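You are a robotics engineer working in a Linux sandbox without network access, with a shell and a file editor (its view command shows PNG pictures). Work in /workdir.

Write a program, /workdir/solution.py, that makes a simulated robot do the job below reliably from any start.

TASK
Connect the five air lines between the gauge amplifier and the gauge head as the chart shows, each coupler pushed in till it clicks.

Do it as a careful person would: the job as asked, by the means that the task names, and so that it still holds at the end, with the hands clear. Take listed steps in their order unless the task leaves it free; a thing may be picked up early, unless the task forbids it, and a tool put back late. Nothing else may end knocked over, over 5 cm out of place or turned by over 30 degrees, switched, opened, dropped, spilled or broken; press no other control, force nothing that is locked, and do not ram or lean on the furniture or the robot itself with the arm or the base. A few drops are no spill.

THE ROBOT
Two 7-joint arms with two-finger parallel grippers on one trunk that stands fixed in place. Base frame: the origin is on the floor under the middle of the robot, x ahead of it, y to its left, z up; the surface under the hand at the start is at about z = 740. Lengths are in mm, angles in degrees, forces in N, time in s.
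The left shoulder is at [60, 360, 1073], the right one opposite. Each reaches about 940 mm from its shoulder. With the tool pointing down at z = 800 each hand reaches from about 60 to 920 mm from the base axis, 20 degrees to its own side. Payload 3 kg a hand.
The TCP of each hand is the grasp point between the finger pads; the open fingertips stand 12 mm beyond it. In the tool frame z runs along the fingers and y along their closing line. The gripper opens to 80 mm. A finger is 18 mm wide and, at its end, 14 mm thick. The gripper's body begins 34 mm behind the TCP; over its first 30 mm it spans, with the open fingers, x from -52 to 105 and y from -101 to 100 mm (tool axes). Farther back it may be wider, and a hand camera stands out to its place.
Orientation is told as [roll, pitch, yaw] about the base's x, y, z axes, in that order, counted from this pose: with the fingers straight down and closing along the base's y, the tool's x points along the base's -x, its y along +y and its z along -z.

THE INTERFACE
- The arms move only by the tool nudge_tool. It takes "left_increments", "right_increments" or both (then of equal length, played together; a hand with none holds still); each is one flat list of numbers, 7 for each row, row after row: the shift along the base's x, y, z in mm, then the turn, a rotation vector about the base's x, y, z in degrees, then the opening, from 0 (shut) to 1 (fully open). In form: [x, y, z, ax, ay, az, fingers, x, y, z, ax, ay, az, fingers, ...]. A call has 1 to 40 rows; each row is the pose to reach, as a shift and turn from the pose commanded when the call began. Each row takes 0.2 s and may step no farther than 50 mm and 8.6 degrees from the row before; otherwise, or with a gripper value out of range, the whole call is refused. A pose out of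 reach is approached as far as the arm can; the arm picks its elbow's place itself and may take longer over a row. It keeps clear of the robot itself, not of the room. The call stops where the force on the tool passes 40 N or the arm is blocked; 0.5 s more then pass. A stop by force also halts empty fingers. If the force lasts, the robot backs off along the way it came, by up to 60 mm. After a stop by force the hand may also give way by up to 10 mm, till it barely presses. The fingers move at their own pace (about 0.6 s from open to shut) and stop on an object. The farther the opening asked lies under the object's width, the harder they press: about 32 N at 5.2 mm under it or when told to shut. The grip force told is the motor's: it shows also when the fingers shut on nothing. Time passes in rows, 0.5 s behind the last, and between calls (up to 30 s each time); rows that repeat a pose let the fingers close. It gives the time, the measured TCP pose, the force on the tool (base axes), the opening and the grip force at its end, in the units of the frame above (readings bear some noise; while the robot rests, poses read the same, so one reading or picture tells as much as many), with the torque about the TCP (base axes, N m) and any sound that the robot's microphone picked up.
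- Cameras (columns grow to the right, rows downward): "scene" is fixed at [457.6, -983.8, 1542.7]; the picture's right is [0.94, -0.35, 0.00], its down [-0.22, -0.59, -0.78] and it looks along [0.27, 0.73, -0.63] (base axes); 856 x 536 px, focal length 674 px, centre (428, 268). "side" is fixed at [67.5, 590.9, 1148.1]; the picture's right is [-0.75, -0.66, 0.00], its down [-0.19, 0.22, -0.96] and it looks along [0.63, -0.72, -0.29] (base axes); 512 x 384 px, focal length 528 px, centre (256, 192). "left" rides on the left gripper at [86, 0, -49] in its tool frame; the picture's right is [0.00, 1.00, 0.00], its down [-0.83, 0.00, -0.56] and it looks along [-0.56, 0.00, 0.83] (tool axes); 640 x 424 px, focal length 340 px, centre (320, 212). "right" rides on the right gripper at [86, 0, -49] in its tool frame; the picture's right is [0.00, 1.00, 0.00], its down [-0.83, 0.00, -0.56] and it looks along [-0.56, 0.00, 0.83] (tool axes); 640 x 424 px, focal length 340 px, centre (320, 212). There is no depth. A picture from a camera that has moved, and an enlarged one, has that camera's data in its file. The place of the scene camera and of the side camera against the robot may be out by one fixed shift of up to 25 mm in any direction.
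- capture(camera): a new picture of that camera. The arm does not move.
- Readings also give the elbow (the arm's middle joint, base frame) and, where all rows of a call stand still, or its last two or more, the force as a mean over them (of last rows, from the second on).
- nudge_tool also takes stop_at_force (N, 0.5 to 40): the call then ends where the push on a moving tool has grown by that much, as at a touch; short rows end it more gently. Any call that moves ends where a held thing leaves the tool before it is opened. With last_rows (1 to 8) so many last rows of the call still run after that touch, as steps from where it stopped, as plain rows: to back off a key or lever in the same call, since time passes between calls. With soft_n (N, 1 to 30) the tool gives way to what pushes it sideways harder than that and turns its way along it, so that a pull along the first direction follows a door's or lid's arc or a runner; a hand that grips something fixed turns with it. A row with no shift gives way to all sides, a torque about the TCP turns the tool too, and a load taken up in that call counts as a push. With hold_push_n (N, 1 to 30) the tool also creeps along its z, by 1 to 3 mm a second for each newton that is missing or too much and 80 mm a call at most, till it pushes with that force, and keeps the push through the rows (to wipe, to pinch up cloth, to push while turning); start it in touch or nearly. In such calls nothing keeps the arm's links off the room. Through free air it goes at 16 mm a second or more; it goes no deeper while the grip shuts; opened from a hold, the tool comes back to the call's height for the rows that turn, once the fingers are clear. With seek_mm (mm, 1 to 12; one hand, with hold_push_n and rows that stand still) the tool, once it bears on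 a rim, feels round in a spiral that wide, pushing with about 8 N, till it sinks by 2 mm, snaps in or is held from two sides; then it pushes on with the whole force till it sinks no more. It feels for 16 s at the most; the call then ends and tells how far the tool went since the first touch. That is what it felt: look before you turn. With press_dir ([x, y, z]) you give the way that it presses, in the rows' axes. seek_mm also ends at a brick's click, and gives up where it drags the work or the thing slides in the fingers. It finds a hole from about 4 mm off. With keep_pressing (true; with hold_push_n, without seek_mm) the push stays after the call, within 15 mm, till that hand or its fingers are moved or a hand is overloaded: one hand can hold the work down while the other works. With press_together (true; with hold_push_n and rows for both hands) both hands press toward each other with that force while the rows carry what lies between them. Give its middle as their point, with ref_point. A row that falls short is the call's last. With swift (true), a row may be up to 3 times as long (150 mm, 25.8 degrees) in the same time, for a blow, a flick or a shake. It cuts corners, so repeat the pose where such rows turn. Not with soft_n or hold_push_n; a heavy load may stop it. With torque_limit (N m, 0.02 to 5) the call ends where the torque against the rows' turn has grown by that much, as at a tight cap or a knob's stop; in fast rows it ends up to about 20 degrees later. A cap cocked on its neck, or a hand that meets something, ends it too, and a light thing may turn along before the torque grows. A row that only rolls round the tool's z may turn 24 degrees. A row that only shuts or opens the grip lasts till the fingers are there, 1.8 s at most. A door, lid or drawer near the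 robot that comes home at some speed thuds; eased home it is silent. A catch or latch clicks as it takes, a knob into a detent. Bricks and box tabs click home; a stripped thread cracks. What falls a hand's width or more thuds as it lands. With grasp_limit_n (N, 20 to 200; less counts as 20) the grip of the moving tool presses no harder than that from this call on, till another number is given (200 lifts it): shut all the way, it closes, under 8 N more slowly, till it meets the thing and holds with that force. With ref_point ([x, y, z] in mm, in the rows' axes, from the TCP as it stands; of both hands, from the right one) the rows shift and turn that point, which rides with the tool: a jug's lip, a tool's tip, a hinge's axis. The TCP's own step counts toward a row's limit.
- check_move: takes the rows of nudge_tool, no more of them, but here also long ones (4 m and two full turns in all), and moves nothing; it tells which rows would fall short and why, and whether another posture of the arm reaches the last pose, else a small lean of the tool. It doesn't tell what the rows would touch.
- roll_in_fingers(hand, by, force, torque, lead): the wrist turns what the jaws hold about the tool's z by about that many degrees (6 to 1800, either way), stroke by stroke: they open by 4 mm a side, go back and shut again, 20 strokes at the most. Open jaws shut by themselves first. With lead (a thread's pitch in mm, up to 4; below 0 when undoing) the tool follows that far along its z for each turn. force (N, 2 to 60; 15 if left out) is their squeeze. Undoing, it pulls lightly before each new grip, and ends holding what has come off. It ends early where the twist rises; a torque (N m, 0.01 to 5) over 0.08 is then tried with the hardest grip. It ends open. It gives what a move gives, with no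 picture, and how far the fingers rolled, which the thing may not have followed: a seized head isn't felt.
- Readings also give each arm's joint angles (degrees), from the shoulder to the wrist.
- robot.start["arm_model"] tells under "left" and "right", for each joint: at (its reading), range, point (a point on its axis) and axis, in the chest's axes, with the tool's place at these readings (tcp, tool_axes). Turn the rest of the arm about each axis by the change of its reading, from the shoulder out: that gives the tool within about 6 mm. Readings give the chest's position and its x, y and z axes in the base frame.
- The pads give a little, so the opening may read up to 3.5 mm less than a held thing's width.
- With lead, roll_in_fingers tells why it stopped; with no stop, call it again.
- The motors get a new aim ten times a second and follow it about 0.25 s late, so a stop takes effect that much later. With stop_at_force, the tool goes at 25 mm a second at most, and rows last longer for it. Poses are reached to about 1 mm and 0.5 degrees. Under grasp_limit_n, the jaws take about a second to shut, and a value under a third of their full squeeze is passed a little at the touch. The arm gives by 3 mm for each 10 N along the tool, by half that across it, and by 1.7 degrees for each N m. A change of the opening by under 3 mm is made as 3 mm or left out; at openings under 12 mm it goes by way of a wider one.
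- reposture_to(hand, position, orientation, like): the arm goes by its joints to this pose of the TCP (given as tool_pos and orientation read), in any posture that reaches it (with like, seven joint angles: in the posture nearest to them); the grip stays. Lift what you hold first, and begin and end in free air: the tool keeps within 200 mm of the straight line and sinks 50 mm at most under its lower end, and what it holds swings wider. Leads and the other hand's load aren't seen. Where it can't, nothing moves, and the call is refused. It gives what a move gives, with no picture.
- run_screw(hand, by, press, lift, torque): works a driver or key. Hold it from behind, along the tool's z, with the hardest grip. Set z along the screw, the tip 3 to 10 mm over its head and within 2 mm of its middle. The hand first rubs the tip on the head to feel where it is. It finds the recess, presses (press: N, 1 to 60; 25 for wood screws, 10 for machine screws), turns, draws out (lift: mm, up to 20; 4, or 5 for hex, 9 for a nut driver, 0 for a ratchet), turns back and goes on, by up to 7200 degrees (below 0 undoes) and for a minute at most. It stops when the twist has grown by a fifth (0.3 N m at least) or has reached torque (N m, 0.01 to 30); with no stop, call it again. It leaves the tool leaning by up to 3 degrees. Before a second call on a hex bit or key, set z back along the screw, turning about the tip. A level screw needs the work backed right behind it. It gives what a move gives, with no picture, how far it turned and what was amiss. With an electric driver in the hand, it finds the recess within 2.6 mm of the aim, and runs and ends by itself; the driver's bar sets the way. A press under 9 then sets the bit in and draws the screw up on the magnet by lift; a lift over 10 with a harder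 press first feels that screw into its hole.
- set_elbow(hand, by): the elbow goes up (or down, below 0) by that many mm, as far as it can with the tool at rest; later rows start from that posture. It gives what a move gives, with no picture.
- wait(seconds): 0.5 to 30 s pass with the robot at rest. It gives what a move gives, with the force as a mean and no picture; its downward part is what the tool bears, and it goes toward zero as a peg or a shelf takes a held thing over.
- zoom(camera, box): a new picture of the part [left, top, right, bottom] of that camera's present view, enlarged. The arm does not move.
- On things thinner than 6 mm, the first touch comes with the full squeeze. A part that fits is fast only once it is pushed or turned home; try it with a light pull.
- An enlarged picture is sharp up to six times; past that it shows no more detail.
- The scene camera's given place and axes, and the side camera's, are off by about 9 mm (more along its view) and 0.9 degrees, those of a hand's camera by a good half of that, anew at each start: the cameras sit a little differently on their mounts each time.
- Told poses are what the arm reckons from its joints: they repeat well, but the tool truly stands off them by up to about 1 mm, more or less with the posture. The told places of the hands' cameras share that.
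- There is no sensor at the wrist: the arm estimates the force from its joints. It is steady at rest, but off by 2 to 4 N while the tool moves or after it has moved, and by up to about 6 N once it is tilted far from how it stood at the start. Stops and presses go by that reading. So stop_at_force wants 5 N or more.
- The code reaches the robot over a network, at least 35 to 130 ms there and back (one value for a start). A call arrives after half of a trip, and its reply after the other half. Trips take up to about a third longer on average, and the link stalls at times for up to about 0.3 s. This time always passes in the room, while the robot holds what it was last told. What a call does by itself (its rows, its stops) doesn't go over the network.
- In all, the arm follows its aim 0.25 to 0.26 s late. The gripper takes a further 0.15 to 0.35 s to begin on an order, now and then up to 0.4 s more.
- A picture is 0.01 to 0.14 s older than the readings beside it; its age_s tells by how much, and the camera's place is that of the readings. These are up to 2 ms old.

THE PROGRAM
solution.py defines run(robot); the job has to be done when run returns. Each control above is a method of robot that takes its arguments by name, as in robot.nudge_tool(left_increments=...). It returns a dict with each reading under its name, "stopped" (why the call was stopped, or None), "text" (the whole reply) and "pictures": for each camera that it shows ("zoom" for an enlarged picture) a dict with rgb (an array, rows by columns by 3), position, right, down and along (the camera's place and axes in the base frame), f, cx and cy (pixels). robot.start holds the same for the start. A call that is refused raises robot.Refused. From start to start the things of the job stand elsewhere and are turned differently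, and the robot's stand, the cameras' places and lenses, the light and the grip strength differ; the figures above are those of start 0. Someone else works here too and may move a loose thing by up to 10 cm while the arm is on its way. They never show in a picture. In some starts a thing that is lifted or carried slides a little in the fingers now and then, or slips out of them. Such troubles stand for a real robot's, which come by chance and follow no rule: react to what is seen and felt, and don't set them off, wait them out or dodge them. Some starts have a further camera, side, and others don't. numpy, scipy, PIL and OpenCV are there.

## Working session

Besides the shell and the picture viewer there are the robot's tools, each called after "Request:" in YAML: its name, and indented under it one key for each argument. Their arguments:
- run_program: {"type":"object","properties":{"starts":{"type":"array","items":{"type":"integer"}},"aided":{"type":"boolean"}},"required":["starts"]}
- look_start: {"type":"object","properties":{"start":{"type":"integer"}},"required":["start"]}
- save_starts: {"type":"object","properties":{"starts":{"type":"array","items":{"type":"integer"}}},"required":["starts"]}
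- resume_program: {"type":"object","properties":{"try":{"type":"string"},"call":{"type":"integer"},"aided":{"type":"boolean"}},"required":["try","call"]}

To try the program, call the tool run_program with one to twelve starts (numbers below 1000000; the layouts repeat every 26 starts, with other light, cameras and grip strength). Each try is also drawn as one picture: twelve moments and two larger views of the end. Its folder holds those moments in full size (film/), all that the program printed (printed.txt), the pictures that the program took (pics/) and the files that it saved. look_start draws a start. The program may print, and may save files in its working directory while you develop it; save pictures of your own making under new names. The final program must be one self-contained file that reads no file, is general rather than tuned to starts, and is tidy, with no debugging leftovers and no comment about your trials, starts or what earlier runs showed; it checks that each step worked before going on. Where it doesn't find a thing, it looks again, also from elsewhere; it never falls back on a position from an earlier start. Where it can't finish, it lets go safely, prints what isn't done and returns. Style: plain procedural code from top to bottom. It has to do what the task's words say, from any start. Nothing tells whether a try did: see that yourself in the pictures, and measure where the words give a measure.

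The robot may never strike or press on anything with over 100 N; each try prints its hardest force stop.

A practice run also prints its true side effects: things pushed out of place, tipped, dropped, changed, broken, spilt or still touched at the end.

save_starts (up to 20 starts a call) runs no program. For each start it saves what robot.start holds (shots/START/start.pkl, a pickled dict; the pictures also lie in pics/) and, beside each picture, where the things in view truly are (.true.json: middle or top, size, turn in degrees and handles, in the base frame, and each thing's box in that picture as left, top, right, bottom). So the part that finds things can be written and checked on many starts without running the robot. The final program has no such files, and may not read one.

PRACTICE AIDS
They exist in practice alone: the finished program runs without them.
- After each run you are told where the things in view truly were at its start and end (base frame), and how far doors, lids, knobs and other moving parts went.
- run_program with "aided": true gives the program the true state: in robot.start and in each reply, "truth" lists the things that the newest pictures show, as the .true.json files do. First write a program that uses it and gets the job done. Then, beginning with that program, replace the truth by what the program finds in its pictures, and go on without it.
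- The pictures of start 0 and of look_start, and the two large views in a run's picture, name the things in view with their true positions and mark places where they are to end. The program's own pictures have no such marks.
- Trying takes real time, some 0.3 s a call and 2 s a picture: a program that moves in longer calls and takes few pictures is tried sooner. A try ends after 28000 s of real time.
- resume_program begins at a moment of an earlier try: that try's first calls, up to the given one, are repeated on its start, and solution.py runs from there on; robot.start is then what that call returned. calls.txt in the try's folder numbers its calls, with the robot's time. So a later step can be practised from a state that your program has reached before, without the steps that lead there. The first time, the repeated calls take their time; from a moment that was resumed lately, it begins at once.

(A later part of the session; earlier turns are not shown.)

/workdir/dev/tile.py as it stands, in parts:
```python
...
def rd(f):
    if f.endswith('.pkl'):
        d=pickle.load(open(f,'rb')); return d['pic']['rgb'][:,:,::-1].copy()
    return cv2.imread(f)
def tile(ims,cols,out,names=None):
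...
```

Request:
run_program:
  starts: [0,4,5,7,13,15,19,25,2,18]
  aided: true

```text
start 0: the program ran to its end; ended at 33 s after 26 calls; force stops 0; side effects: none; picture: runs/019_start0/film.png
truly, at the start (base frame, mm): blue air line middle [714.0, -218.0, 743.0]; blue coupler middle [692.0, 59.0, 747.0], turned -175.0 degrees; blue coupler middle [736.0, -496.0, 747.0], turned -176.0 degrees; red air line middle [514.0, -148.0, 743.0]; red coupler middle [521.0, 130.0, 747.0], turned 178.0 degrees; red coupler middle [507.0, -426.0, 747.0], turned 178.0 degrees; yellow air line middle [740.0, -54.0, 744.0]; yellow coupler middle [805.0, 212.0, 747.0], turned 168.0 degrees; yellow coupler middle [586.0, -263.0, 751.0], turned 118.0 degrees; green air line middle [587.0, -111.0, 743.0]; green coupler middle [587.0, 167.0, 747.0], turned -180.0 degrees; green coupler middle [588.0, -389.0, 747.0], turned -180.0 degrees; white air line middle [647.0, -78.0, 743.0]; white coupler middle [657.0, 200.0, 747.0], turned 178.0 degrees; white coupler middle [638.0, -356.0, 747.0], turned 178.0 degrees; gauge amplifier middle [852.0, -19.0, 822.0], turned -79.0 degrees
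truly, at the end (base frame, mm): blue air line middle [714.0, -218.0, 743.0]; blue coupler middle [692.0, 59.0, 747.0], turned -175.0 degrees; blue coupler middle [736.0, -496.0, 747.0], turned -176.0 degrees; red air line middle [514.0, -148.0, 743.0]; red coupler middle [521.0, 130.0, 747.0], turned 178.0 degrees; red coupler middle [507.0, -426.0, 747.0], turned 178.0 degrees; yellow air line middle [740.0, -54.0, 744.0]; yellow coupler middle [805.0, 212.0, 747.0], turned 168.0 degrees; yellow coupler middle [586.0, -263.0, 751.0], turned 118.0 degrees; green air line middle [587.0, -111.0, 743.0]; green coupler middle [587.0, 167.0, 747.0], turned -180.0 degrees; green coupler middle [588.0, -389.0, 747.0], turned -180.0 degrees; white air line middle [647.0, -78.0, 743.0]; white coupler middle [657.0, 200.0, 747.0], turned 178.0 degrees; white coupler middle [638.0, -356.0, 747.0], turned 178.0 degrees
amplifier ['4/0.04', '4/0.07', '5/0.06', '5/0.11'] [-3.9 -1.   3.9 -0.6 -0.2 -0. ] [777.  -33.6 772. ] 11.0 -0.3
gauge head ['5/0.02', '5/0.07', '5/0.23', '5/0.22'] [-1.3  3.2 -3.9 -0.1  0.8  0.5] [ 772.  -283.4  768.3] -6.1 1.1
['stopped', 'text', 'taken', 'truth', 'pictures']

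start 4: the program ran to its end; ended at 31 s after 26 calls; force stops 0; side effects: none; picture: runs/019_start4/film.png
truly, at the start (base frame, mm): blue air line middle [631.0, 131.0, 743.0]; blue coupler middle [614.0, 409.0, 747.0], turned -176.0 degrees; blue coupler middle [649.0, -146.0, 747.0], turned -176.0 degrees; red air line middle [481.0, -52.0, 743.0]; red coupler middle [479.0, 226.0, 747.0], turned -179.0 degrees; red coupler middle [484.0, -330.0, 747.0], turned -179.0 degrees; yellow air line middle [680.0, -73.0, 743.0]; yellow coupler middle [646.0, 202.0, 747.0], turned -174.0 degrees; yellow coupler middle [722.0, -347.0, 747.0], turned -171.0 degrees; green air line middle [537.0, -43.0, 743.0]; green coupler middle [541.0, 235.0, 747.0], turned 179.0 degrees; green coupler middle [535.0, -321.0, 747.0], turned 179.0 degrees; white air line middle [501.0, 114.0, 743.0]; white coupler middle [496.0, 392.0, 747.0], turned -179.0 degrees; white coupler middle [507.0, -164.0, 747.0], turned -179.0 degrees; gauge head middle [803.0, -150.0, 797.0], turned -98.0 degrees
truly, at the end (base frame, mm): blue air line middle [631.0, 131.0, 743.0]; blue coupler middle [614.0, 409.0, 747.0], turned -176.0 degrees; blue coupler middle [649.0, -146.0, 747.0], turned -176.0 degrees; red air line middle [481.0, -52.0, 743.0]; red coupler middle [479.0, 226.0, 747.0], turned -179.0 degrees; red coupler middle [484.0, -330.0, 747.0], turned -179.0 degrees; yellow air line middle [680.0, -73.0, 743.0]; yellow coupler middle [646.0, 202.0, 747.0], turned -174.0 degrees; yellow coupler middle [722.0, -347.0, 747.0], turned -171.0 degrees; green air line middle [537.0, -43.0, 743.0]; green coupler middle [541.0, 235.0, 747.0], turned 179.0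 degrees; green coupler middle [535.0, -321.0, 747.0], turned 179.0 degrees; white air line middle [501.0, 114.0, 743.0]; white coupler middle [496.0, 392.0, 747.0], turned -179.0 degrees; white coupler middle [507.0, -164.0, 747.0], turned -179.0 degrees
amplifier ['5/0.01', '5/0.04', '5/0.08', '5/0.08'] [ 1.3  6.1 -2.3  0.  -0.5 -0.2] [731.3 132.2 767.6] 4.0 -0.5
gauge head ['5/0.02', '5/0.05', '5/0.05', '5/0.08'] [ 2.2 -1.6 -0.7 -0.3  0.2 -0. ] [ 717.7 -138.2  772. ] -7.7 -0.6
['stopped', 'text', 'taken', 'truth', 'pictures']

start 5: the program ran to its end; ended at 30 s after 26 calls; force stops 0; side effects: none; picture: runs/019_start5/film.png
truly, at the start (base frame, mm): blue air line middle [768.0, 80.0, 744.0]; blue coupler middle [835.0, 350.0, 747.0], turned 167.0 degrees; blue coupler middle [703.0, -189.0, 747.0], turned 160.0 degrees; red air line middle [470.0, -74.0, 743.0]; red coupler middle [477.0, 204.0, 747.0], turned 179.0 degrees; red coupler middle [463.0, -352.0, 747.0], turned 179.0 degrees; yellow air line middle [730.0, -137.0, 743.0]; yellow coupler middle [725.0, 141.0, 747.0], turned 178.0 degrees; yellow coupler middle [726.0, -415.0, 747.0], turned -180.0 degrees; green air line middle [632.0, -154.0, 743.0]; green coupler middle [651.0, 124.0, 747.0], turned 176.0 degrees; green coupler middle [615.0, -431.0, 747.0], turned 176.0 degrees; white air line middle [619.0, -28.0, 743.0]; white coupler middle [662.0, 247.0, 747.0], turned 171.0 degrees; white coupler middle [577.0, -303.0, 747.0], turned 171.0 degrees; gauge amplifier middle [856.0, 81.0, 822.0], turned -89.0 degrees
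truly, at the end (base frame, mm): blue air line middle [768.0, 80.0, 744.0]; blue coupler middle [835.0, 350.0, 747.0], turned 167.0 degrees; blue coupler middle [703.0, -189.0, 747.0], turned 160.0 degrees; red air line middle [470.0, -74.0, 743.0]; red coupler middle [477.0, 204.0, 747.0], turned 179.0 degrees; red coupler middle [463.0, -352.0, 747.0], turned 179.0 degrees; yellow air line middle [730.0, -137.0, 743.0]; yellow coupler middle [725.0, 141.0, 747.0], turned 178.0 degrees; yellow coupler middle [726.0, -415.0, 747.0], turned -180.0 degrees; green air line middle [632.0, -154.0, 743.0]; green coupler middle [651.0, 124.0, 747.0], turned 176.0 degrees; green coupler middle [615.0, -431.0, 747.0], turned 176.0 degrees; white air line middle [619.0, -28.0, 743.0]; white coupler middle [662.0, 247.0, 747.0], turned 171.0 degrees; white coupler middle [577.0, -303.0, 747.0], turned 171.0 degrees
amplifier ['4/0.03', '5/0.05', '5/0.08', '5/0.09'] [-0.5 -0.1 -2.2 -0.5 -0.3  0.4] [780.1  78.8 771.5] 0.8 0.7
gauge head ['5/0.02', '5/0.04', '5/0.05', '5/0.11'] [ 3.3 -0.7  6.4 -0.1  0.2 -0.1] [ 739.7 -184.6  768.6] 0.5 -0.4
['stopped', 'text', 'taken', 'truth', 'pictures']

start 7: the program ran to its end; ended at 32 s after 26 calls; force stops 0; side effects: none; picture: runs/019_start7/film.png
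truly, at the start (base frame, mm): blue air line middle [654.0, 46.0, 744.0]; blue coupler middle [703.0, 318.0, 747.0], turned 169.0 degrees; blue coupler middle [604.0, -225.0, 747.0], turned 169.0 degrees; red air line middle [475.0, -55.0, 743.0]; red coupler middle [468.0, 223.0, 747.0], turned -179.0 degrees; red coupler middle [482.0, -333.0, 747.0], turned -179.0 degrees; yellow air line middle [737.0, -88.0, 743.0]; yellow coupler middle [722.0, 189.0, 747.0], turned 176.0 degrees; yellow coupler middle [780.0, -361.0, 747.0], turned -172.0 degrees; green air line middle [632.0, -98.0, 743.0]; green coupler middle [642.0, 178.0, 747.0], turned 173.0 degrees; green coupler middle [625.0, -374.0, 747.0], turned 178.0 degrees; white air line middle [631.0, -109.0, 744.0]; white coupler middle [569.0, 161.0, 747.0], turned -167.0 degrees; white coupler middle [695.0, -380.0, 747.0], turned -167.0 degrees; gauge amplifier middle [802.0, 95.0, 820.0], turned -93.0 degrees
truly, at the end (base frame, mm): blue air line middle [654.0, 46.0, 744.0]; blue coupler middle [703.0, 318.0, 747.0], turned 169.0 degrees; blue coupler middle [604.0, -225.0, 747.0], turned 169.0 degrees; red air line middle [475.0, -55.0, 743.0]; red coupler middle [468.0, 223.0, 747.0], turned -179.0 degrees; red coupler middle [482.0, -333.0, 747.0], turned -179.0 degrees; yellow air line middle [737.0, -88.0, 743.0]; yellow coupler middle [722.0, 189.0, 747.0], turned 176.0 degrees; yellow coupler middle [780.0, -361.0, 747.0], turned -172.0 degrees; green air line middle [632.0, -98.0, 743.0]; green coupler middle [642.0, 178.0, 747.0], turned 173.0 degrees; green coupler middle [625.0, -374.0, 747.0], turned 178.0 degrees; white air line middle [631.0, -109.0, 744.0]; white coupler middle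 [569.0, 161.0, 747.0], turned -167.0 degrees; white coupler middle [695.0, -380.0, 747.0], turned -167.0 degrees
amplifier ['5/0.04', '5/0.04', '5/0.09', '4/0.14'] [-0.5 -3.   4.   0.2  0.6 -0.2] [726.2  98.5 767.8] -2.3 -1.8
gauge head ['5/0.02', '5/0.04', '5/0.19', '5/0.21'] [ 0.9 -2.2  3.1  0.  -0.  -0.4] [ 704.6 -162.3  772.7] -2.0 -2.1
['stopped', 'text', 'taken', 'truth', 'pictures']

start 13: the program ran to its end; ended at 33 s after 26 calls; force stops 0; side effects: none; picture: runs/019_start13/film.png
truly, at the start (base frame, mm): blue air line middle [766.0, -21.0, 743.0]; blue coupler middle [746.0, 256.0, 747.0], turned -176.0 degrees; blue coupler middle [788.0, -299.0, 747.0], turned -174.0 degrees; red air line middle [527.0, 78.0, 743.0]; red coupler middle [543.0, 356.0, 747.0], turned 177.0 degrees; red coupler middle [512.0, -199.0, 747.0], turned 177.0 degrees; yellow air line middle [714.0, 148.0, 743.0]; yellow coupler middle [728.0, 425.0, 747.0], turned 177.0 degrees; yellow coupler middle [699.0, -130.0, 747.0], turned 177.0 degrees; green air line middle [572.0, -17.0, 743.0]; green coupler middle [589.0, 260.0, 747.0], turned 177.0 degrees; green coupler middle [556.0, -295.0, 747.0], turned 177.0 degrees; white air line middle [612.0, 137.0, 743.0]; white coupler middle [617.0, 415.0, 747.0], turned 179.0 degrees; white coupler middle [607.0, -141.0, 747.0], turned 179.0 degrees
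truly, at the end (base frame, mm): blue air line middle [766.0, -21.0, 743.0]; blue coupler middle [746.0, 256.0, 747.0], turned -176.0 degrees; blue coupler middle [788.0, -299.0, 747.0], turned -174.0 degrees; red air line middle [527.0, 78.0, 743.0]; red coupler middle [543.0, 356.0, 747.0], turned 177.0 degrees; red coupler middle [512.0, -199.0, 747.0], turned 177.0 degrees; yellow air line middle [714.0, 148.0, 743.0]; yellow coupler middle [728.0, 425.0, 747.0], turned 177.0 degrees; yellow coupler middle [699.0, -130.0, 747.0], turned 177.0 degrees; green air line middle [572.0, -17.0, 743.0]; green coupler middle [589.0, 260.0, 747.0], turned 177.0 degrees; green coupler middle [556.0, -295.0, 747.0], turned 177.0 degrees; white air line middle [612.0, 137.0, 743.0]; white coupler middle [617.0, 415.0, 747.0], turned 179.0 degrees; white coupler middle [607.0, -141.0, 747.0], turned 179.0 degrees
amplifier ['5/0.10', '5/0.08', '5/0.07', '5/0.07'] [-0.2 -3.7  1.6  0.2 -0.4 -0. ] [778.6 189.9 768.1] 2.5 -0.2
gauge head ['3/0.01', '5/0.05', '5/0.05', '5/0.12'] [-3.1 -2.5  9.3  0.  -0.1 -0.1] [768.1 -74.  771.5] 1.0 -0.6
['stopped', 'text', 'taken', 'truth', 'pictures']

start 15: the program ran to its end; ended at 30 s after 26 calls; force stops 0; side effects: none; picture: runs/019_start15/film.png
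truly, at the start (base frame, mm): blue air line middle [622.0, 70.0, 743.0]; blue coupler middle [620.0, 348.0, 747.0], turned -180.0 degrees; blue coupler middle [636.0, -207.0, 747.0], turned -172.0 degrees; red air line middle [514.0, 70.0, 743.0]; red coupler middle [543.0, 347.0, 747.0], turned 173.0 degrees; red coupler middle [485.0, -206.0, 747.0], turned 174.0 degrees; yellow air line middle [737.0, 94.0, 743.0]; yellow coupler middle [802.0, 365.0, 747.0], turned 165.0 degrees; yellow coupler middle [675.0, -177.0, 747.0], turned 169.0 degrees; green air line middle [578.0, -72.0, 743.0]; green coupler middle [513.0, 196.0, 749.0], turned -176.0 degrees; green coupler middle [642.0, -341.0, 747.0], turned -171.0 degrees; white air line middle [597.0, -58.0, 745.0]; white coupler middle [601.0, 215.0, 747.0], turned -170.0 degrees; white coupler middle [560.0, -330.0, 747.0], turned 175.0 degrees; gauge head middle [825.0, -135.0, 795.0], turned -90.0 degrees
truly, at the end (base frame, mm): blue air line middle [622.0, 70.0, 743.0]; blue coupler middle [620.0, 348.0, 747.0], turned -180.0 degrees; blue coupler middle [636.0, -207.0, 747.0], turned -172.0 degrees; red air line middle [514.0, 70.0, 743.0]; red coupler middle [543.0, 347.0, 747.0], turned 173.0 degrees; red coupler middle [485.0, -206.0, 747.0], turned 174.0 degrees; yellow air line middle [737.0, 94.0, 743.0]; yellow coupler middle [802.0, 365.0, 747.0], turned 165.0 degrees; yellow coupler middle [675.0, -177.0, 747.0], turned 169.0 degrees; green air line middle [578.0, -72.0, 743.0]; green coupler middle [513.0, 196.0, 749.0], turned -176.0 degrees; green coupler middle [642.0, -341.0, 747.0], turned -171.0 degrees; white air line middle [597.0, -58.0, 745.0]; white coupler middle [601.0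, 215.0, 747.0], turned -170.0 degrees; white coupler middle [560.0, -330.0, 747.0], turned 175.0 degrees
amplifier ['4/0.02', '5/0.03', '4/0.12', '4/0.11'] [ 2.7  0.9  0.8 -0.4 -0.3 -0. ] [742.4 112.2 771.6] 10.5 -0.8
gauge head ['5/0.02', '5/0.04', '5/0.08', '5/0.10'] [-2.  -2.3  2.2 -0.2  0.2 -0.1] [ 740.8 -135.6  768.3] 0.0 -1.0
['stopped', 'text', 'taken', 'truth', 'pictures']

start 19: the program ran to its end; ended at 31 s after 26 calls; force stops 0; side effects: none; picture: runs/019_start19/film.png
truly, at the start (base frame, mm): blue air line middle [655.0, -26.0, 743.0]; blue coupler middle [707.0, 247.0, 747.0], turned 171.0 degrees; blue coupler middle [605.0, -300.0, 747.0], turned 169.0 degrees; red air line middle [491.0, -114.0, 743.0]; red coupler middle [498.0, 164.0, 747.0], turned 179.0 degrees; red coupler middle [484.0, -392.0, 747.0], turned 179.0 degrees; yellow air line middle [692.0, -183.0, 743.0]; yellow coupler middle [659.0, 94.0, 748.0], turned -178.0 degrees; yellow coupler middle [724.0, -459.0, 747.0], turned -174.0 degrees; green air line middle [564.0, -213.0, 743.0]; green coupler middle [551.0, 65.0, 747.0], turned -177.0 degrees; green coupler middle [578.0, -490.0, 747.0], turned -177.0 degrees; white air line middle [585.0, -23.0, 743.0]; white coupler middle [608.0, 254.0, 747.0], turned 175.0 degrees; white coupler middle [539.0, -296.0, 748.0], turned 159.0 degrees; gauge head middle [788.0, -235.0, 797.0], turned -91.0 degrees
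truly, at the end (base frame, mm): blue air line middle [655.0, -26.0, 743.0]; blue coupler middle [707.0, 247.0, 747.0], turned 171.0 degrees; blue coupler middle [605.0, -300.0, 747.0], turned 169.0 degrees; red air line middle [491.0, -114.0, 743.0]; red coupler middle [498.0, 164.0, 747.0], turned 179.0 degrees; red coupler middle [484.0, -392.0, 747.0], turned 179.0 degrees; yellow air line middle [692.0, -183.0, 743.0]; yellow coupler middle [659.0, 94.0, 748.0], turned -178.0 degrees; yellow coupler middle [724.0, -459.0, 747.0], turned -174.0 degrees; green air line middle [564.0, -213.0, 743.0]; green coupler middle [551.0, 65.0, 747.0], turned -177.0 degrees; green coupler middle [578.0, -490.0, 747.0], turned -177.0 degrees; white air line middle [585.0, -23.0, 743.0]; white coupler middle [608.0, 254.0, 747.0], turned 175.0 degrees; white coupler middle [539.0, -296.0, 748.0], turned 159.0 degrees
amplifier ['5/0.03', '5/0.05', '5/0.06', '5/0.07'] [ 1.1  1.2  2.5  0.1 -0.5 -0.2] [719.1  27.4 767.8] -2.0 0.5
gauge head ['5/0.01', '5/0.07', '5/0.08', '5/0.10'] [-1.9  5.6  3.9 -0.1 -0.4  0.2] [ 702.3 -233.7  771. ] -0.4 -0.2
['stopped', 'text', 'taken', 'truth', 'pictures']

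start 25: the program ran to its end; ended at 31 s after 26 calls; force stops 0; side effects: none; picture: runs/019_start25/film.png
truly, at the start (base frame, mm): blue air line middle [674.0, -152.0, 743.0]; blue coupler middle [698.0, 125.0, 747.0], turned 175.0 degrees; blue coupler middle [651.0, -429.0, 747.0], turned 175.0 degrees; red air line middle [467.0, -3.0, 743.0]; red coupler middle [474.0, 275.0, 747.0], turned 179.0 degrees; red coupler middle [460.0, -281.0, 747.0], turned 179.0 degrees; yellow air line middle [757.0, 22.0, 743.0]; yellow coupler middle [813.0, 294.0, 747.0], turned 169.0 degrees; yellow coupler middle [710.0, -252.0, 747.0], turned 170.0 degrees; green air line middle [548.0, 31.0, 743.0]; green coupler middle [522.0, 298.0, 747.0], turned -157.0 degrees; green coupler middle [523.0, -242.0, 747.0], turned 179.0 degrees; white air line middle [541.0, -59.0, 744.0]; white coupler middle [512.0, 216.0, 747.0], turned -174.0 degrees; white coupler middle [555.0, -335.0, 747.0], turned -175.0 degrees
truly, at the end (base frame, mm): blue air line middle [674.0, -152.0, 743.0]; blue coupler middle [698.0, 125.0, 747.0], turned 175.0 degrees; blue coupler middle [651.0, -429.0, 747.0], turned 175.0 degrees; red air line middle [467.0, -3.0, 743.0]; red coupler middle [474.0, 275.0, 747.0], turned 179.0 degrees; red coupler middle [460.0, -281.0, 747.0], turned 179.0 degrees; yellow air line middle [757.0, 22.0, 743.0]; yellow coupler middle [813.0, 294.0, 747.0], turned 169.0 degrees; yellow coupler middle [710.0, -252.0, 747.0], turned 170.0 degrees; green air line middle [548.0, 31.0, 743.0]; green coupler middle [522.0, 298.0, 747.0], turned -157.0 degrees; green coupler middle [523.0, -242.0, 747.0], turned 179.0 degrees;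 white air line middle [541.0, -59.0, 744.0]; white coupler middle [512.0, 216.0, 747.0], turned -174.0 degrees; white coupler middle [555.0, -335.0, 747.0], turned -175.0 degrees
amplifier ['5/0.05', '5/0.06', '5/0.08', '5/0.08'] [-3.2 -2.3 -7.9  0.3 -0.  -0.2] [762.5  74.4 772.6] 14.5 -0.4
gauge head ['5/0.02', '5/0.04', '5/0.07', '5/0.09'] [-2.5 -5.3 -3.4 -0.4  0.1  0.2] [ 740.6 -185.7  767.2] 0.0 -0.4
['stopped', 'text', 'taken', 'truth', 'pictures']

start 2: the program ran to its end; ended at 30 s after 26 calls; force stops 0; side effects: none; picture: runs/019_start2/film.png
truly, at the start (base frame, mm): blue air line middle [630.0, -138.0, 743.0]; blue coupler middle [638.0, 139.0, 747.0], turned 178.0 degrees; blue coupler middle [655.0, -411.0, 747.0], turned -165.0 degrees; red air line middle [595.0, -286.0, 743.0]; red coupler middle [606.0, -10.0, 747.0], turned 176.0 degrees; red coupler middle [581.0, -558.0, 747.0], turned -170.0 degrees; yellow air line middle [686.0, -128.0, 743.0]; yellow coupler middle [694.0, 150.0, 747.0], turned 178.0 degrees; yellow coupler middle [677.0, -406.0, 747.0], turned 178.0 degrees; green air line middle [557.0, -225.0, 745.0]; green coupler middle [510.0, 49.0, 747.0], turned -168.0 degrees; green coupler middle [621.0, -495.0, 747.0], turned -163.0 degrees; white air line middle [557.0, -200.0, 743.0]; white coupler middle [584.0, 73.0, 747.0], turned -180.0 degrees; white coupler middle [533.0, -472.0, 747.0], turned -180.0 degrees; gauge head middle [803.0, -285.0, 795.0], turned -98.0 degrees
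truly, at the end (base frame, mm): blue air line middle [630.0, -138.0, 743.0]; blue coupler middle [638.0, 139.0, 747.0], turned 178.0 degrees; blue coupler middle [655.0, -411.0, 747.0], turned -165.0 degrees; red air line middle [595.0, -286.0, 743.0]; red coupler middle [606.0, -10.0, 747.0], turned 176.0 degrees; red coupler middle [581.0, -558.0, 747.0], turned -170.0 degrees; yellow air line middle [686.0, -128.0, 743.0]; yellow coupler middle [694.0, 150.0, 747.0], turned 178.0 degrees; yellow coupler middle [677.0, -406.0, 747.0], turned 178.0 degrees; green air line middle [557.0, -225.0, 745.0]; green coupler middle [510.0, 49.0, 747.0], turned -168.0 degrees; green coupler middle [621.0, -495.0, 747.0], turned -163.0 degrees; white air line middle [557.0, -200.0, 743.0]; white coupler middle [584.0, 73.0, 747.0], turned -180.0 degrees; white coupler middle [533.0, -472.0, 747.0], turned -180.0 degrees
  return _methods._mean(a, axis=axis, dtype=dtype,
  ret = ret.dtype.type(ret / rcount)
amplifier ['0/nan', '0/nan', '0/nan', '0/nan'] [0. 0. 0. 0. 0. 0.] [768.  -6. 768.] 9.0 0.0
gauge head ['5/0.03', '5/0.03', '5/0.09', '5/0.09'] [ 1.  -2.3  3.8  0.  -0.2 -0.2] [ 719.1 -273.1  768.8] -7.4 -0.0
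['stopped', 'text', 'taken', 'truth', 'pictures']

start 18: the program ran to its end; ended at 31 s after 26 calls; force stops 0; side effects: none; picture: runs/019_start18/film.png
truly, at the start (base frame, mm): blue air line middle [709.0, 35.0, 744.0]; blue coupler middle [677.0, 308.0, 747.0], turned 176.0 degrees; blue coupler middle [746.0, -238.0, 747.0], turned 177.0 degrees; red air line middle [648.0, -182.0, 743.0]; red coupler middle [646.0, 96.0, 747.0], turned -180.0 degrees; red coupler middle [650.0, -460.0, 747.0], turned -180.0 degrees; yellow air line middle [716.0, -69.0, 743.0]; yellow coupler middle [702.0, 202.0, 747.0], turned -168.0 degrees; yellow coupler middle [677.0, -342.0, 747.0], turned 176.0 degrees; green air line middle [548.0, -69.0, 743.0]; green coupler middle [586.0, 206.0, 747.0], turned 172.0 degrees; green coupler middle [511.0, -345.0, 747.0], turned 172.0 degrees; white air line middle [615.0, 2.0, 743.0]; white coupler middle [622.0, 280.0, 747.0], turned 179.0 degrees; white coupler middle [609.0, -276.0, 747.0], turned 179.0 degrees; gauge amplifier middle [861.0, 100.0, 820.0], turned -74.0 degrees
truly, at the end (base frame, mm): blue air line middle [709.0, 35.0, 744.0]; blue coupler middle [677.0, 308.0, 747.0], turned 176.0 degrees; blue coupler middle [746.0, -238.0, 747.0], turned 177.0 degrees; red air line middle [648.0, -182.0, 743.0]; red coupler middle [646.0, 96.0, 747.0], turned -180.0 degrees; red coupler middle [650.0, -460.0, 747.0], turned -180.0 degrees; yellow air line middle [716.0, -69.0, 743.0]; yellow coupler middle [702.0, 202.0, 747.0], turned -168.0 degrees; yellow coupler middle [677.0, -342.0, 747.0], turned 176.0 degrees; green air line middle [548.0, -69.0, 743.0]; green coupler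 middle [586.0, 206.0, 747.0], turned 172.0 degrees; green coupler middle [511.0, -345.0, 747.0], turned 172.0 degrees; white air line middle [615.0, 2.0, 743.0]; white coupler middle [622.0, 280.0, 747.0], turned 179.0 degrees; white coupler middle [609.0, -276.0, 747.0], turned 179.0 degrees
amplifier ['5/0.02', '5/0.03', '5/0.04', '5/0.06'] [ 0.8 -0.1 -7.5  0.   0.  -0.1] [789.3  80.6 767.3] 16.1 -0.9
gauge head ['3/0.02', '5/0.07', '5/0.12', '5/0.14'] [-0.3 -1.2 10.7  0.7 -0.2 -0.4] [ 764.9 -184.3  767.3] -7.8 -0.5
['stopped', 'text', 'taken', 'truth', 'pictures']
```

```bash
cd /workdir && ls . src dev && cat src/p1_core.py
```

```text
.:
dev
pics
runs
shots
solution.py
src
start0

dev:
base.py
base2.py
dbg.py
e1.py
e10.py
e11.py
e12.py
e13.py
e14.py
e15.py
e16.py
e2.py
e3.py
e4.py
e5.py
e6.py
e7.py
e8.py
e9.py
g1.py
g2.py
mont.py
mounts7.pkl
rg.py
t1.py
t2.py
t3.py
t4.py
t5.py
tile.py
truth.py
v

src:
p1_core.py
p4_motion.py
"""Connects five air lines between a gauge amplifier and a gauge head as a chart shows.

Lengths are in mm, angles in degrees and forces in N; places are in the base frame.
"""
from types import SimpleNamespace as Record

import cv2
import numpy as np
from scipy.optimize import least_squares, linear_sum_assignment, minimize
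from scipy.spatial.transform import Rotation

HANDS = ("left", "right")
SIDE = {"left": 1, "right": -1}
UP = np.array([0.0, 0.0, 1.0])
TABLE = 740.0
CAMERA_PLACE = np.array([86.0, 0.0, -49.0])
CAMERA_SIGHT = np.array([-0.562, 0.0, 0.827])

PORT_PITCH = 44.0
PORT_HEIGHT = 28.0
BOX_WIDTH = 235.0
BOX_HEIGHT = 60.0
RING_OUTER, RING_INNER = 10.2, 4.35


# ---------------------------------------------------------------- geometry

def heading(yaw):
    return np.array([np.cos(np.radians(yaw)), np.sin(np.radians(yaw)), 0.0])


def bearing(vector):
    return np.degrees(np.arctan2(vector[1], vector[0]))


def wrap(angle):
    return (angle + 180) % 360 - 180


def unit(vector):
    return vector / np.linalg.norm(vector)


def turn(vector):
    return Rotation.from_rotvec(vector, degrees=True).as_matrix()


def tool_axes(roll=0.0, pitch=0.0, yaw=0.0):
    """The tool's axes, as columns, for an orientation as the robot tells it."""
    return Rotation.from_euler("xyz", [roll, pitch, yaw], degrees=True).as_matrix() @ np.diag([-1.0, 1.0, -1.0])


def circle(count):
    angles = np.linspace(0, 2 * np.pi, count, endpoint=False)
    return np.stack([np.cos(angles), np.sin(angles)], 1)


def port_place(box, index):
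    """The mouth of a port; they are counted from 0 at the left."""
    return box.face + (2 - index) * PORT_PITCH * (heading(box.yaw + 90) + box.slope * UP)


# ---------------------------------------------------------------- pictures

def make_view(picture, mount):
    """A picture with its camera's pose, corrected by the mount's shift and turn."""
    told = np.array([picture["right"], picture["down"], picture["along"]], float)
    return Record(picture=picture, rgb=picture["rgb"], focal=picture["f"],
                  middle=np.array([picture["cx"], picture["cy"]]) - 0.5,
                  eye=np.array(picture["position"], float) + mount[:3] @ told, axes=turn(-mount[3:]) @ told)


def project(view, points):
    local = (points - view.eye) @ view.axes.T
    return view.middle + view.focal * local[..., :2] / np.maximum(local[..., 2:], 1.0)


def sample(view, image, points):
    """The image's values where the points appear; zero outside the picture."""
    pixels = project(view, points).astype(np.float32)
    rows = pixels.reshape(-1, pixels.shape[-2], 2)
    return cv2.remap(image, rows, None, cv2.INTER_LINEAR).reshape(pixels.shape[:-1] + image.shape[2:])


def grid(origin, down, right, downs, rights):
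    """Points of a plane, laid out like the pixels of an image."""
    return origin + np.asarray(downs)[:, None, None] * down + np.asarray(rights)[None, :, None] * right


def peak(image):
    """The row and column of an image's highest point, finer than a pixel."""
    row, column = np.unravel_index(np.argmax(image), image.shape)
    place = []
    for line, at in ((image[:, column], row), (image[row], column)):
        before, top, after = np.pad(line, 1, "reflect")[at:at + 3]
        place.append(at + 0.5 * (after - before) / max(2 * top - before - after, 1e-9))
    return np.array(place)


# ---------------------------------------------------------------- the two boxes

def brassiness(rgb):
    smooth = cv2.GaussianBlur(rgb.astype(np.float32), (0, 0), 0.7)
    return (smooth[..., 0] + smooth[..., 1] - 2 * smooth[..., 2]) / (smooth.sum(2) + 90)


def find_port_rows(view):
    """Rough poses of the boxes whose five brass rings show in a picture, the clearest first."""
    brass = brassiness(view.rgb)
    brightness = view.rgb.astype(np.float32).sum(2)
    step = 2.0
    places = grid(np.array([0, 0, TABLE + PORT_HEIGHT]), heading(0), heading(90),
                  np.arange(560, 960, step), np.arange(-560, 560, step))
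    spokes = circle(12) @ np.array([heading(90), UP])
    on = np.array([sample(view, brass, places + 7.3 * spoke) for spoke in spokes])
    off = np.array([sample(view, brass, places + 13.5 * spoke) for spoke in spokes])
    around = np.mean([sample(view, brightness, places + 7.3 * spoke) for spoke in spokes], 0)
    holed = sample(view, brightness, places) < 0.9 * around
    rings = np.clip(np.sort(on - off, 0)[4], 0, 0.12) * holed
    rings = cv2.GaussianBlur(cv2.dilate(rings, np.ones((3, 3))), (0, 0), 1.0)
    rows = [(yaw, pitch) for yaw in np.arange(-45, 46, 1.5) for pitch in PORT_PITCH + np.arange(-3, 4, 1.5)]
    best, which = np.zeros_like(rings), np.zeros(rings.shape, int)
    for number, (yaw, pitch) in enumerate(rows):
        shifts = np.outer(np.arange(-2, 3), pitch / step * heading(yaw + 90)[:2])
        five = np.array([cv2.warpAffine(rings, np.array([[1, 0, y], [0, 1, x]]), rings.shape[::-1]) for x, y in shifts])
        vote = (five.mean(0) + five.min(0)) / 2
        which[vote > best] = number
        best = np.maximum(best, vote)
    found = []
    while best.max() > 0.085 and len(found) < 2:
        at = np.unravel_index(np.argmax(best), best.shape)
        box = Record(face=places[at], yaw=rows[which[at]][0], slope=0.0, score=best[at])
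        between = np.array([port_place(box, index + 0.5) for index in range(4)])
        dark = np.median(sample(view, brightness, between)) < 0.75 * around[at]
        box.name = "gauge head" if dark else "amplifier"
        found.append(box)
        best[np.linalg.norm(places - box.face, axis=2) < 200] = 0
    return found


def measure_ring(view, brass, place, yaw, reach):
    """Where the ring expected within reach of a place shows in the picture, or None."""
    step = 0.4
    across = heading(yaw + 90)
    half = np.arange(-32, 33) * step
    radius = np.hypot(*np.meshgrid(half, half))
    pattern = sum(sign * (radius - edge) * np.exp(-0.5 * ((radius - edge) / 0.8) ** 2) / radius.clip(1)
                  for sign, edge in ((-1.0, RING_OUTER), (0.6, RING_INNER)))
    spare = int(reach / step)
    span = np.arange(-32 - spare, 33 + spare) * step
    patch = sample(view, brass, grid(place, UP, across, span, span))
    match = cv2.matchTemplate(patch, (pattern - pattern.mean()).astype(np.float32), cv2.TM_CCORR)
    up, left = (peak(match) - spare) * step
    centre = place + up * UP + left * across
    spokes = circle(24) @ np.array([across, UP])
    hole, inner, rim, outside = sample(view, brass, centre + np.array([2.0, 6.0, 8.8, 11.6])[:, None, None] * spokes)
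    whole = np.mean((rim - outside > 0.04) & (inner - hole > 0.025))
    pixel = project(view, centre)
    inside = np.all(pixel > 12) and np.all(pixel < np.array(view.rgb.shape[1::-1]) - 12)
    return pixel if whole > 0.6 and inside and max(abs(up), abs(left)) < reach - step else None


def measure_rings(view, box, reach, indices=range(5)):
    """Sightings (picture, port, pixel) of a box's open ports."""
    glossy = box.name == "gauge head"
    brass = view.rgb[..., :2].astype(np.float32).sum(2) / 500 if glossy else brassiness(view.rgb)
    pixels = [(index, measure_ring(view, brass, port_place(box, index), box.yaw, reach)) for index in indices]
    return [(view.picture, index, pixel) for index, pixel in pixels if pixel is not None]


def fit_box(box, sightings, mount, free_mount=False):
    """The box's pose, and the camera's mount if that is left free, that explain ring sightings."""
    def unpack(x):
        return Record(**{**vars(box), "face": x[:3], "yaw": x[3], "slope": x[4]}), x[5:] if free_mount else mount

    def misses(x):
        pose, trial = unpack(x)
        out = [x[4:5] / 0.03, (x[2:3] - TABLE - PORT_HEIGHT) / 6, (x[3:4] - box.yaw) / 6]
        for picture, index, pixel in sightings:
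            view, place = make_view(picture, trial), port_place(pose, index)
            out.append((project(view, place) - pixel) * np.linalg.norm(place - view.eye) / view.focal / 0.3)
        return np.concatenate(out + [trial / [4, 4, 8, 0.6, 0.6, 0.6] * free_mount])

    start = np.r_[box.face, box.yaw, box.slope, mount if free_mount else []]
    fit = least_squares(misses, start, loss="soft_l1", x_scale="jac")
    return *unpack(fit.x), 0.3 * np.sqrt(np.mean(fit.fun[3:-6] ** 2))
```

```bash
cd /workdir && cat src/p4_motion.py dev/dbg.py dev/e16.py dev/tile.py dev/truth.py; ls runs/019_start0
```

```text
# ---------------------------------------------------------------- moving and looking

def hand_pose(job, hand):
    return np.array(job.reading[hand + "_tool_pos"], float), tool_axes(*job.reading[hand + "_orientation"])


def hand_force(job, hand):
    return np.array(job.reading[hand + "_contact_force"], float)


def rotation_between(start, end):
    return Rotation.from_matrix(end @ start.T).as_rotvec(degrees=True)


def rows_through(start, poses, step):
    """Shifts and turns, counted from the start pose, that lead through the poses."""
    rows, (place, axes) = [], start
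    for next_place, next_axes in poses:
        swing = rotation_between(axes, next_axes)
        count = int(np.ceil(max(np.linalg.norm(next_place - place) / step, np.linalg.norm(swing) / min(8, step), 0.1)))
        for part in np.arange(1, count + 1) / count:
            rows.append(np.r_[place + part * (next_place - place) - start[0],
                              rotation_between(start[1], turn(part * swing) @ axes)])
        place, axes = next_place, next_axes
    return rows


def play(job, rows, **options):
    """Plays rows of shift and turn for one or both hands. False if the robot stopped them."""
    count = max(map(len, rows.values()))
    increments = {}
    for hand, own in rows.items():
        padded = list(own) + [own[-1]] * (count - len(own))
        increments[hand + "_increments"] = [float(x) for row in padded for x in (*row, job.opening[hand] / 80)]
    job.reading = job.robot.nudge_tool(**increments, **options)
    return not job.reading["stopped"]


def move_hands(job, paths, step=45.0, rest=1, **options):
    """Moves each hand through its poses. False if the robot stopped on the way."""
    rows = {hand: rows_through(hand_pose(job, hand), poses, step) for hand, poses in paths.items()}
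    count = max(map(len, rows.values())) + rest
    rows = {hand: own + [own[-1]] * (count - len(own)) for hand, own in rows.items()}
    for first in range(0, count, 40):
        part = {}
        for hand, own in rows.items():
            base = own[first - 1] if first else np.zeros(6)
            part[hand] = [np.r_[row[:3] - base[:3], rotation_between(turn(base[3:]), turn(row[3:]))]
                          for row in own[first:first + 40]]
        if not play(job, part, **options):
            return False
    return True


def move(job, hand, *poses, **options):
    return move_hands(job, {hand: poses}, **options)


def set_opening(job, hand, opening):
    job.opening[hand] = opening
    play(job, {hand: [np.zeros(6)] * 4})
    return job.reading[hand + "_width"]


def look(job, hand):
    return make_view(job.robot.capture(camera=hand)["pictures"][hand], job.mount[hand])


def look_closer(job, hand, view, place, size):
    """An enlarged picture of what lies within a size of a place that the view shows."""
    height, width = view.rgb.shape[:2]
    half = np.clip(view.focal * size / np.linalg.norm(place - view.eye), 40, height / 2) * np.array([1.5, 1.0])
    middle = np.clip(project(view, place), half, np.array([width, height]) - half)
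    box = [int(round(x)) for x in (*(middle - half), *(middle + half))]
    return make_view(job.robot.zoom(camera=hand, box=box)["pictures"]["zoom"], job.mount[hand])


def viewpoint(target, axes, distance):
    """The hand's pose from which its camera looks at a target."""
    return target - axes @ (CAMERA_PLACE + distance * CAMERA_SIGHT), axes


def lookout(hand):
    return np.array([550.0, 270.0 * SIDE[hand], 1160.0]), tool_axes(pitch=8)


def parking(hand):
    return np.array([500.0, 450.0 * SIDE[hand], 1120.0]), tool_axes(pitch=8)


import pickle as _pk
np.set_printoptions(precision=1,suppress=True,linewidth=220)
def keep(job,name,view,**kw):
    _pk.dump(dict(pic=view.picture,mount=dict(job.mount),read={k:v for k,v in job.reading.items() if k not in('pictures','arm_model')},**kw),open(name+'.pkl','wb'))
def run(robot):
    job=Record(robot=robot,reading=robot.start,opening=dict(left=80,right=80),mount=dict(left=np.zeros(6),right=np.zeros(6)))
    move_hands(job,{h:[(np.array([570,170 if h=='left' else -200,1010.]),tool_axes(0,-12,0))] for h in HANDS})
    boxes={}
    for h in HANDS:
        for b in find_port_rows(look(job,h)): boxes[b.name]=b
    for h,o,name in (('left','right','amplifier'),('right','left','gauge head')):
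        box=boxes[name]; si=[]; out=[]
        for k,(p,y,d) in enumerate(((-22,0,210),(-12,32,210),(0,0,200),(-12,-32,210))):
            move_hands(job,{h:[viewpoint(box.face,tool_axes(0,p,box.yaw+y),d)],o:[parking(o)]},rest=2)
            v=look(job,h); m=measure_rings(v,box,10); si+=m
            box,job.mount[h],rms=fit_box(box,si,job.mount[h],True); out.append('%d/%.2f'%(len(m),rms))
            keep(job,h[0]+'V%d'%k,v)
        print(name,out,job.mount[h],box.face,'%.1f %.1f'%(box.yaw,box.slope*176)); boxes[name]=box
        move(job,h,lookout(h))
    move(job,'right',(np.array([640,-400,1080.]),tool_axes(0,-24,-15))); keep(job,'rC',look(job,'right'),boxes=boxes)
    move_hands(job,{h:[lookout(h)] for h in HANDS},rest=2)
    for h in HANDS:
        L=robot.capture(camera=h); keep(job,h[0]+'L',make_view(L['pictures'][h],job.mount[h]),truth=L['truth'],boxes=boxes)
    print(list(L))
import sys,pickle,numpy as np,cv2
def rd(f):
    if f.endswith('.pkl'):
        d=pickle.load(open(f,'rb')); return d['pic']['rgb'][:,:,::-1].copy()
    return cv2.imread(f)
def tile(ims,cols,out,names=None):
    H=max(i.shape[0] for i in ims); W=max(i.shape[1] for i in ims)
    rows=(len(ims)+cols-1)//cols
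    M=np.zeros((rows*H,cols*W,3),np.uint8)
    for k,i in enumerate(ims):
        i=i.copy()
        if names: cv2.putText(i,str(names[k]),(5,18),0,0.55,(0,255,255),2)
        M[k//cols*H:k//cols*H+i.shape[0],k%cols*W:k%cols*W+i.shape[1]]=i
    cv2.imwrite(out,M)
if __name__=='__main__':
    out=sys.argv[1]; cols=int(sys.argv[2]); sc=float(sys.argv[3]); fs=sys.argv[4:]
    tile([cv2.resize(rd(f),None,fx=sc,fy=sc,interpolation=cv2.INTER_AREA if sc<1 else cv2.INTER_CUBIC) for f in fs],cols,out,[f.split('/')[-1][:-4] for f in fs])
import json,glob
def things(s):
    th={}
    for f in glob.glob(f'/workdir/shots/{s}/pics/*.true.json'):
        for t in json.load(open(f))['things']:
            th[(t['name'],tuple(t['centre']))]=t
    return list(th.values())
calls.txt
film
film.png
lL.pkl
lV0.pkl
lV1.pkl
lV2.pkl
lV3.pkl
pics
printed.txt
rC.pkl
rL.pkl
rV0.pkl
rV1.pkl
rV2.pkl
rV3.pkl
solution.py
```

```bash
cd /workdir && python3 - <<'E'
import sys; sys.path.insert(0,'dev')
from tile import *
ss=[0,2,4,5,7,13,15,18,19,25]
tile([rd(f'runs/019_start{s}/rC.pkl')[:330] for s in ss],3,'dev/v/rc.png',ss)
tile([rd(f'runs/019_start{s}/{h}L.pkl')[:330] for s in (0,4,7) for h in 'lr'],2,'dev/v/lk.png')
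E
```

```text
(no output)
```

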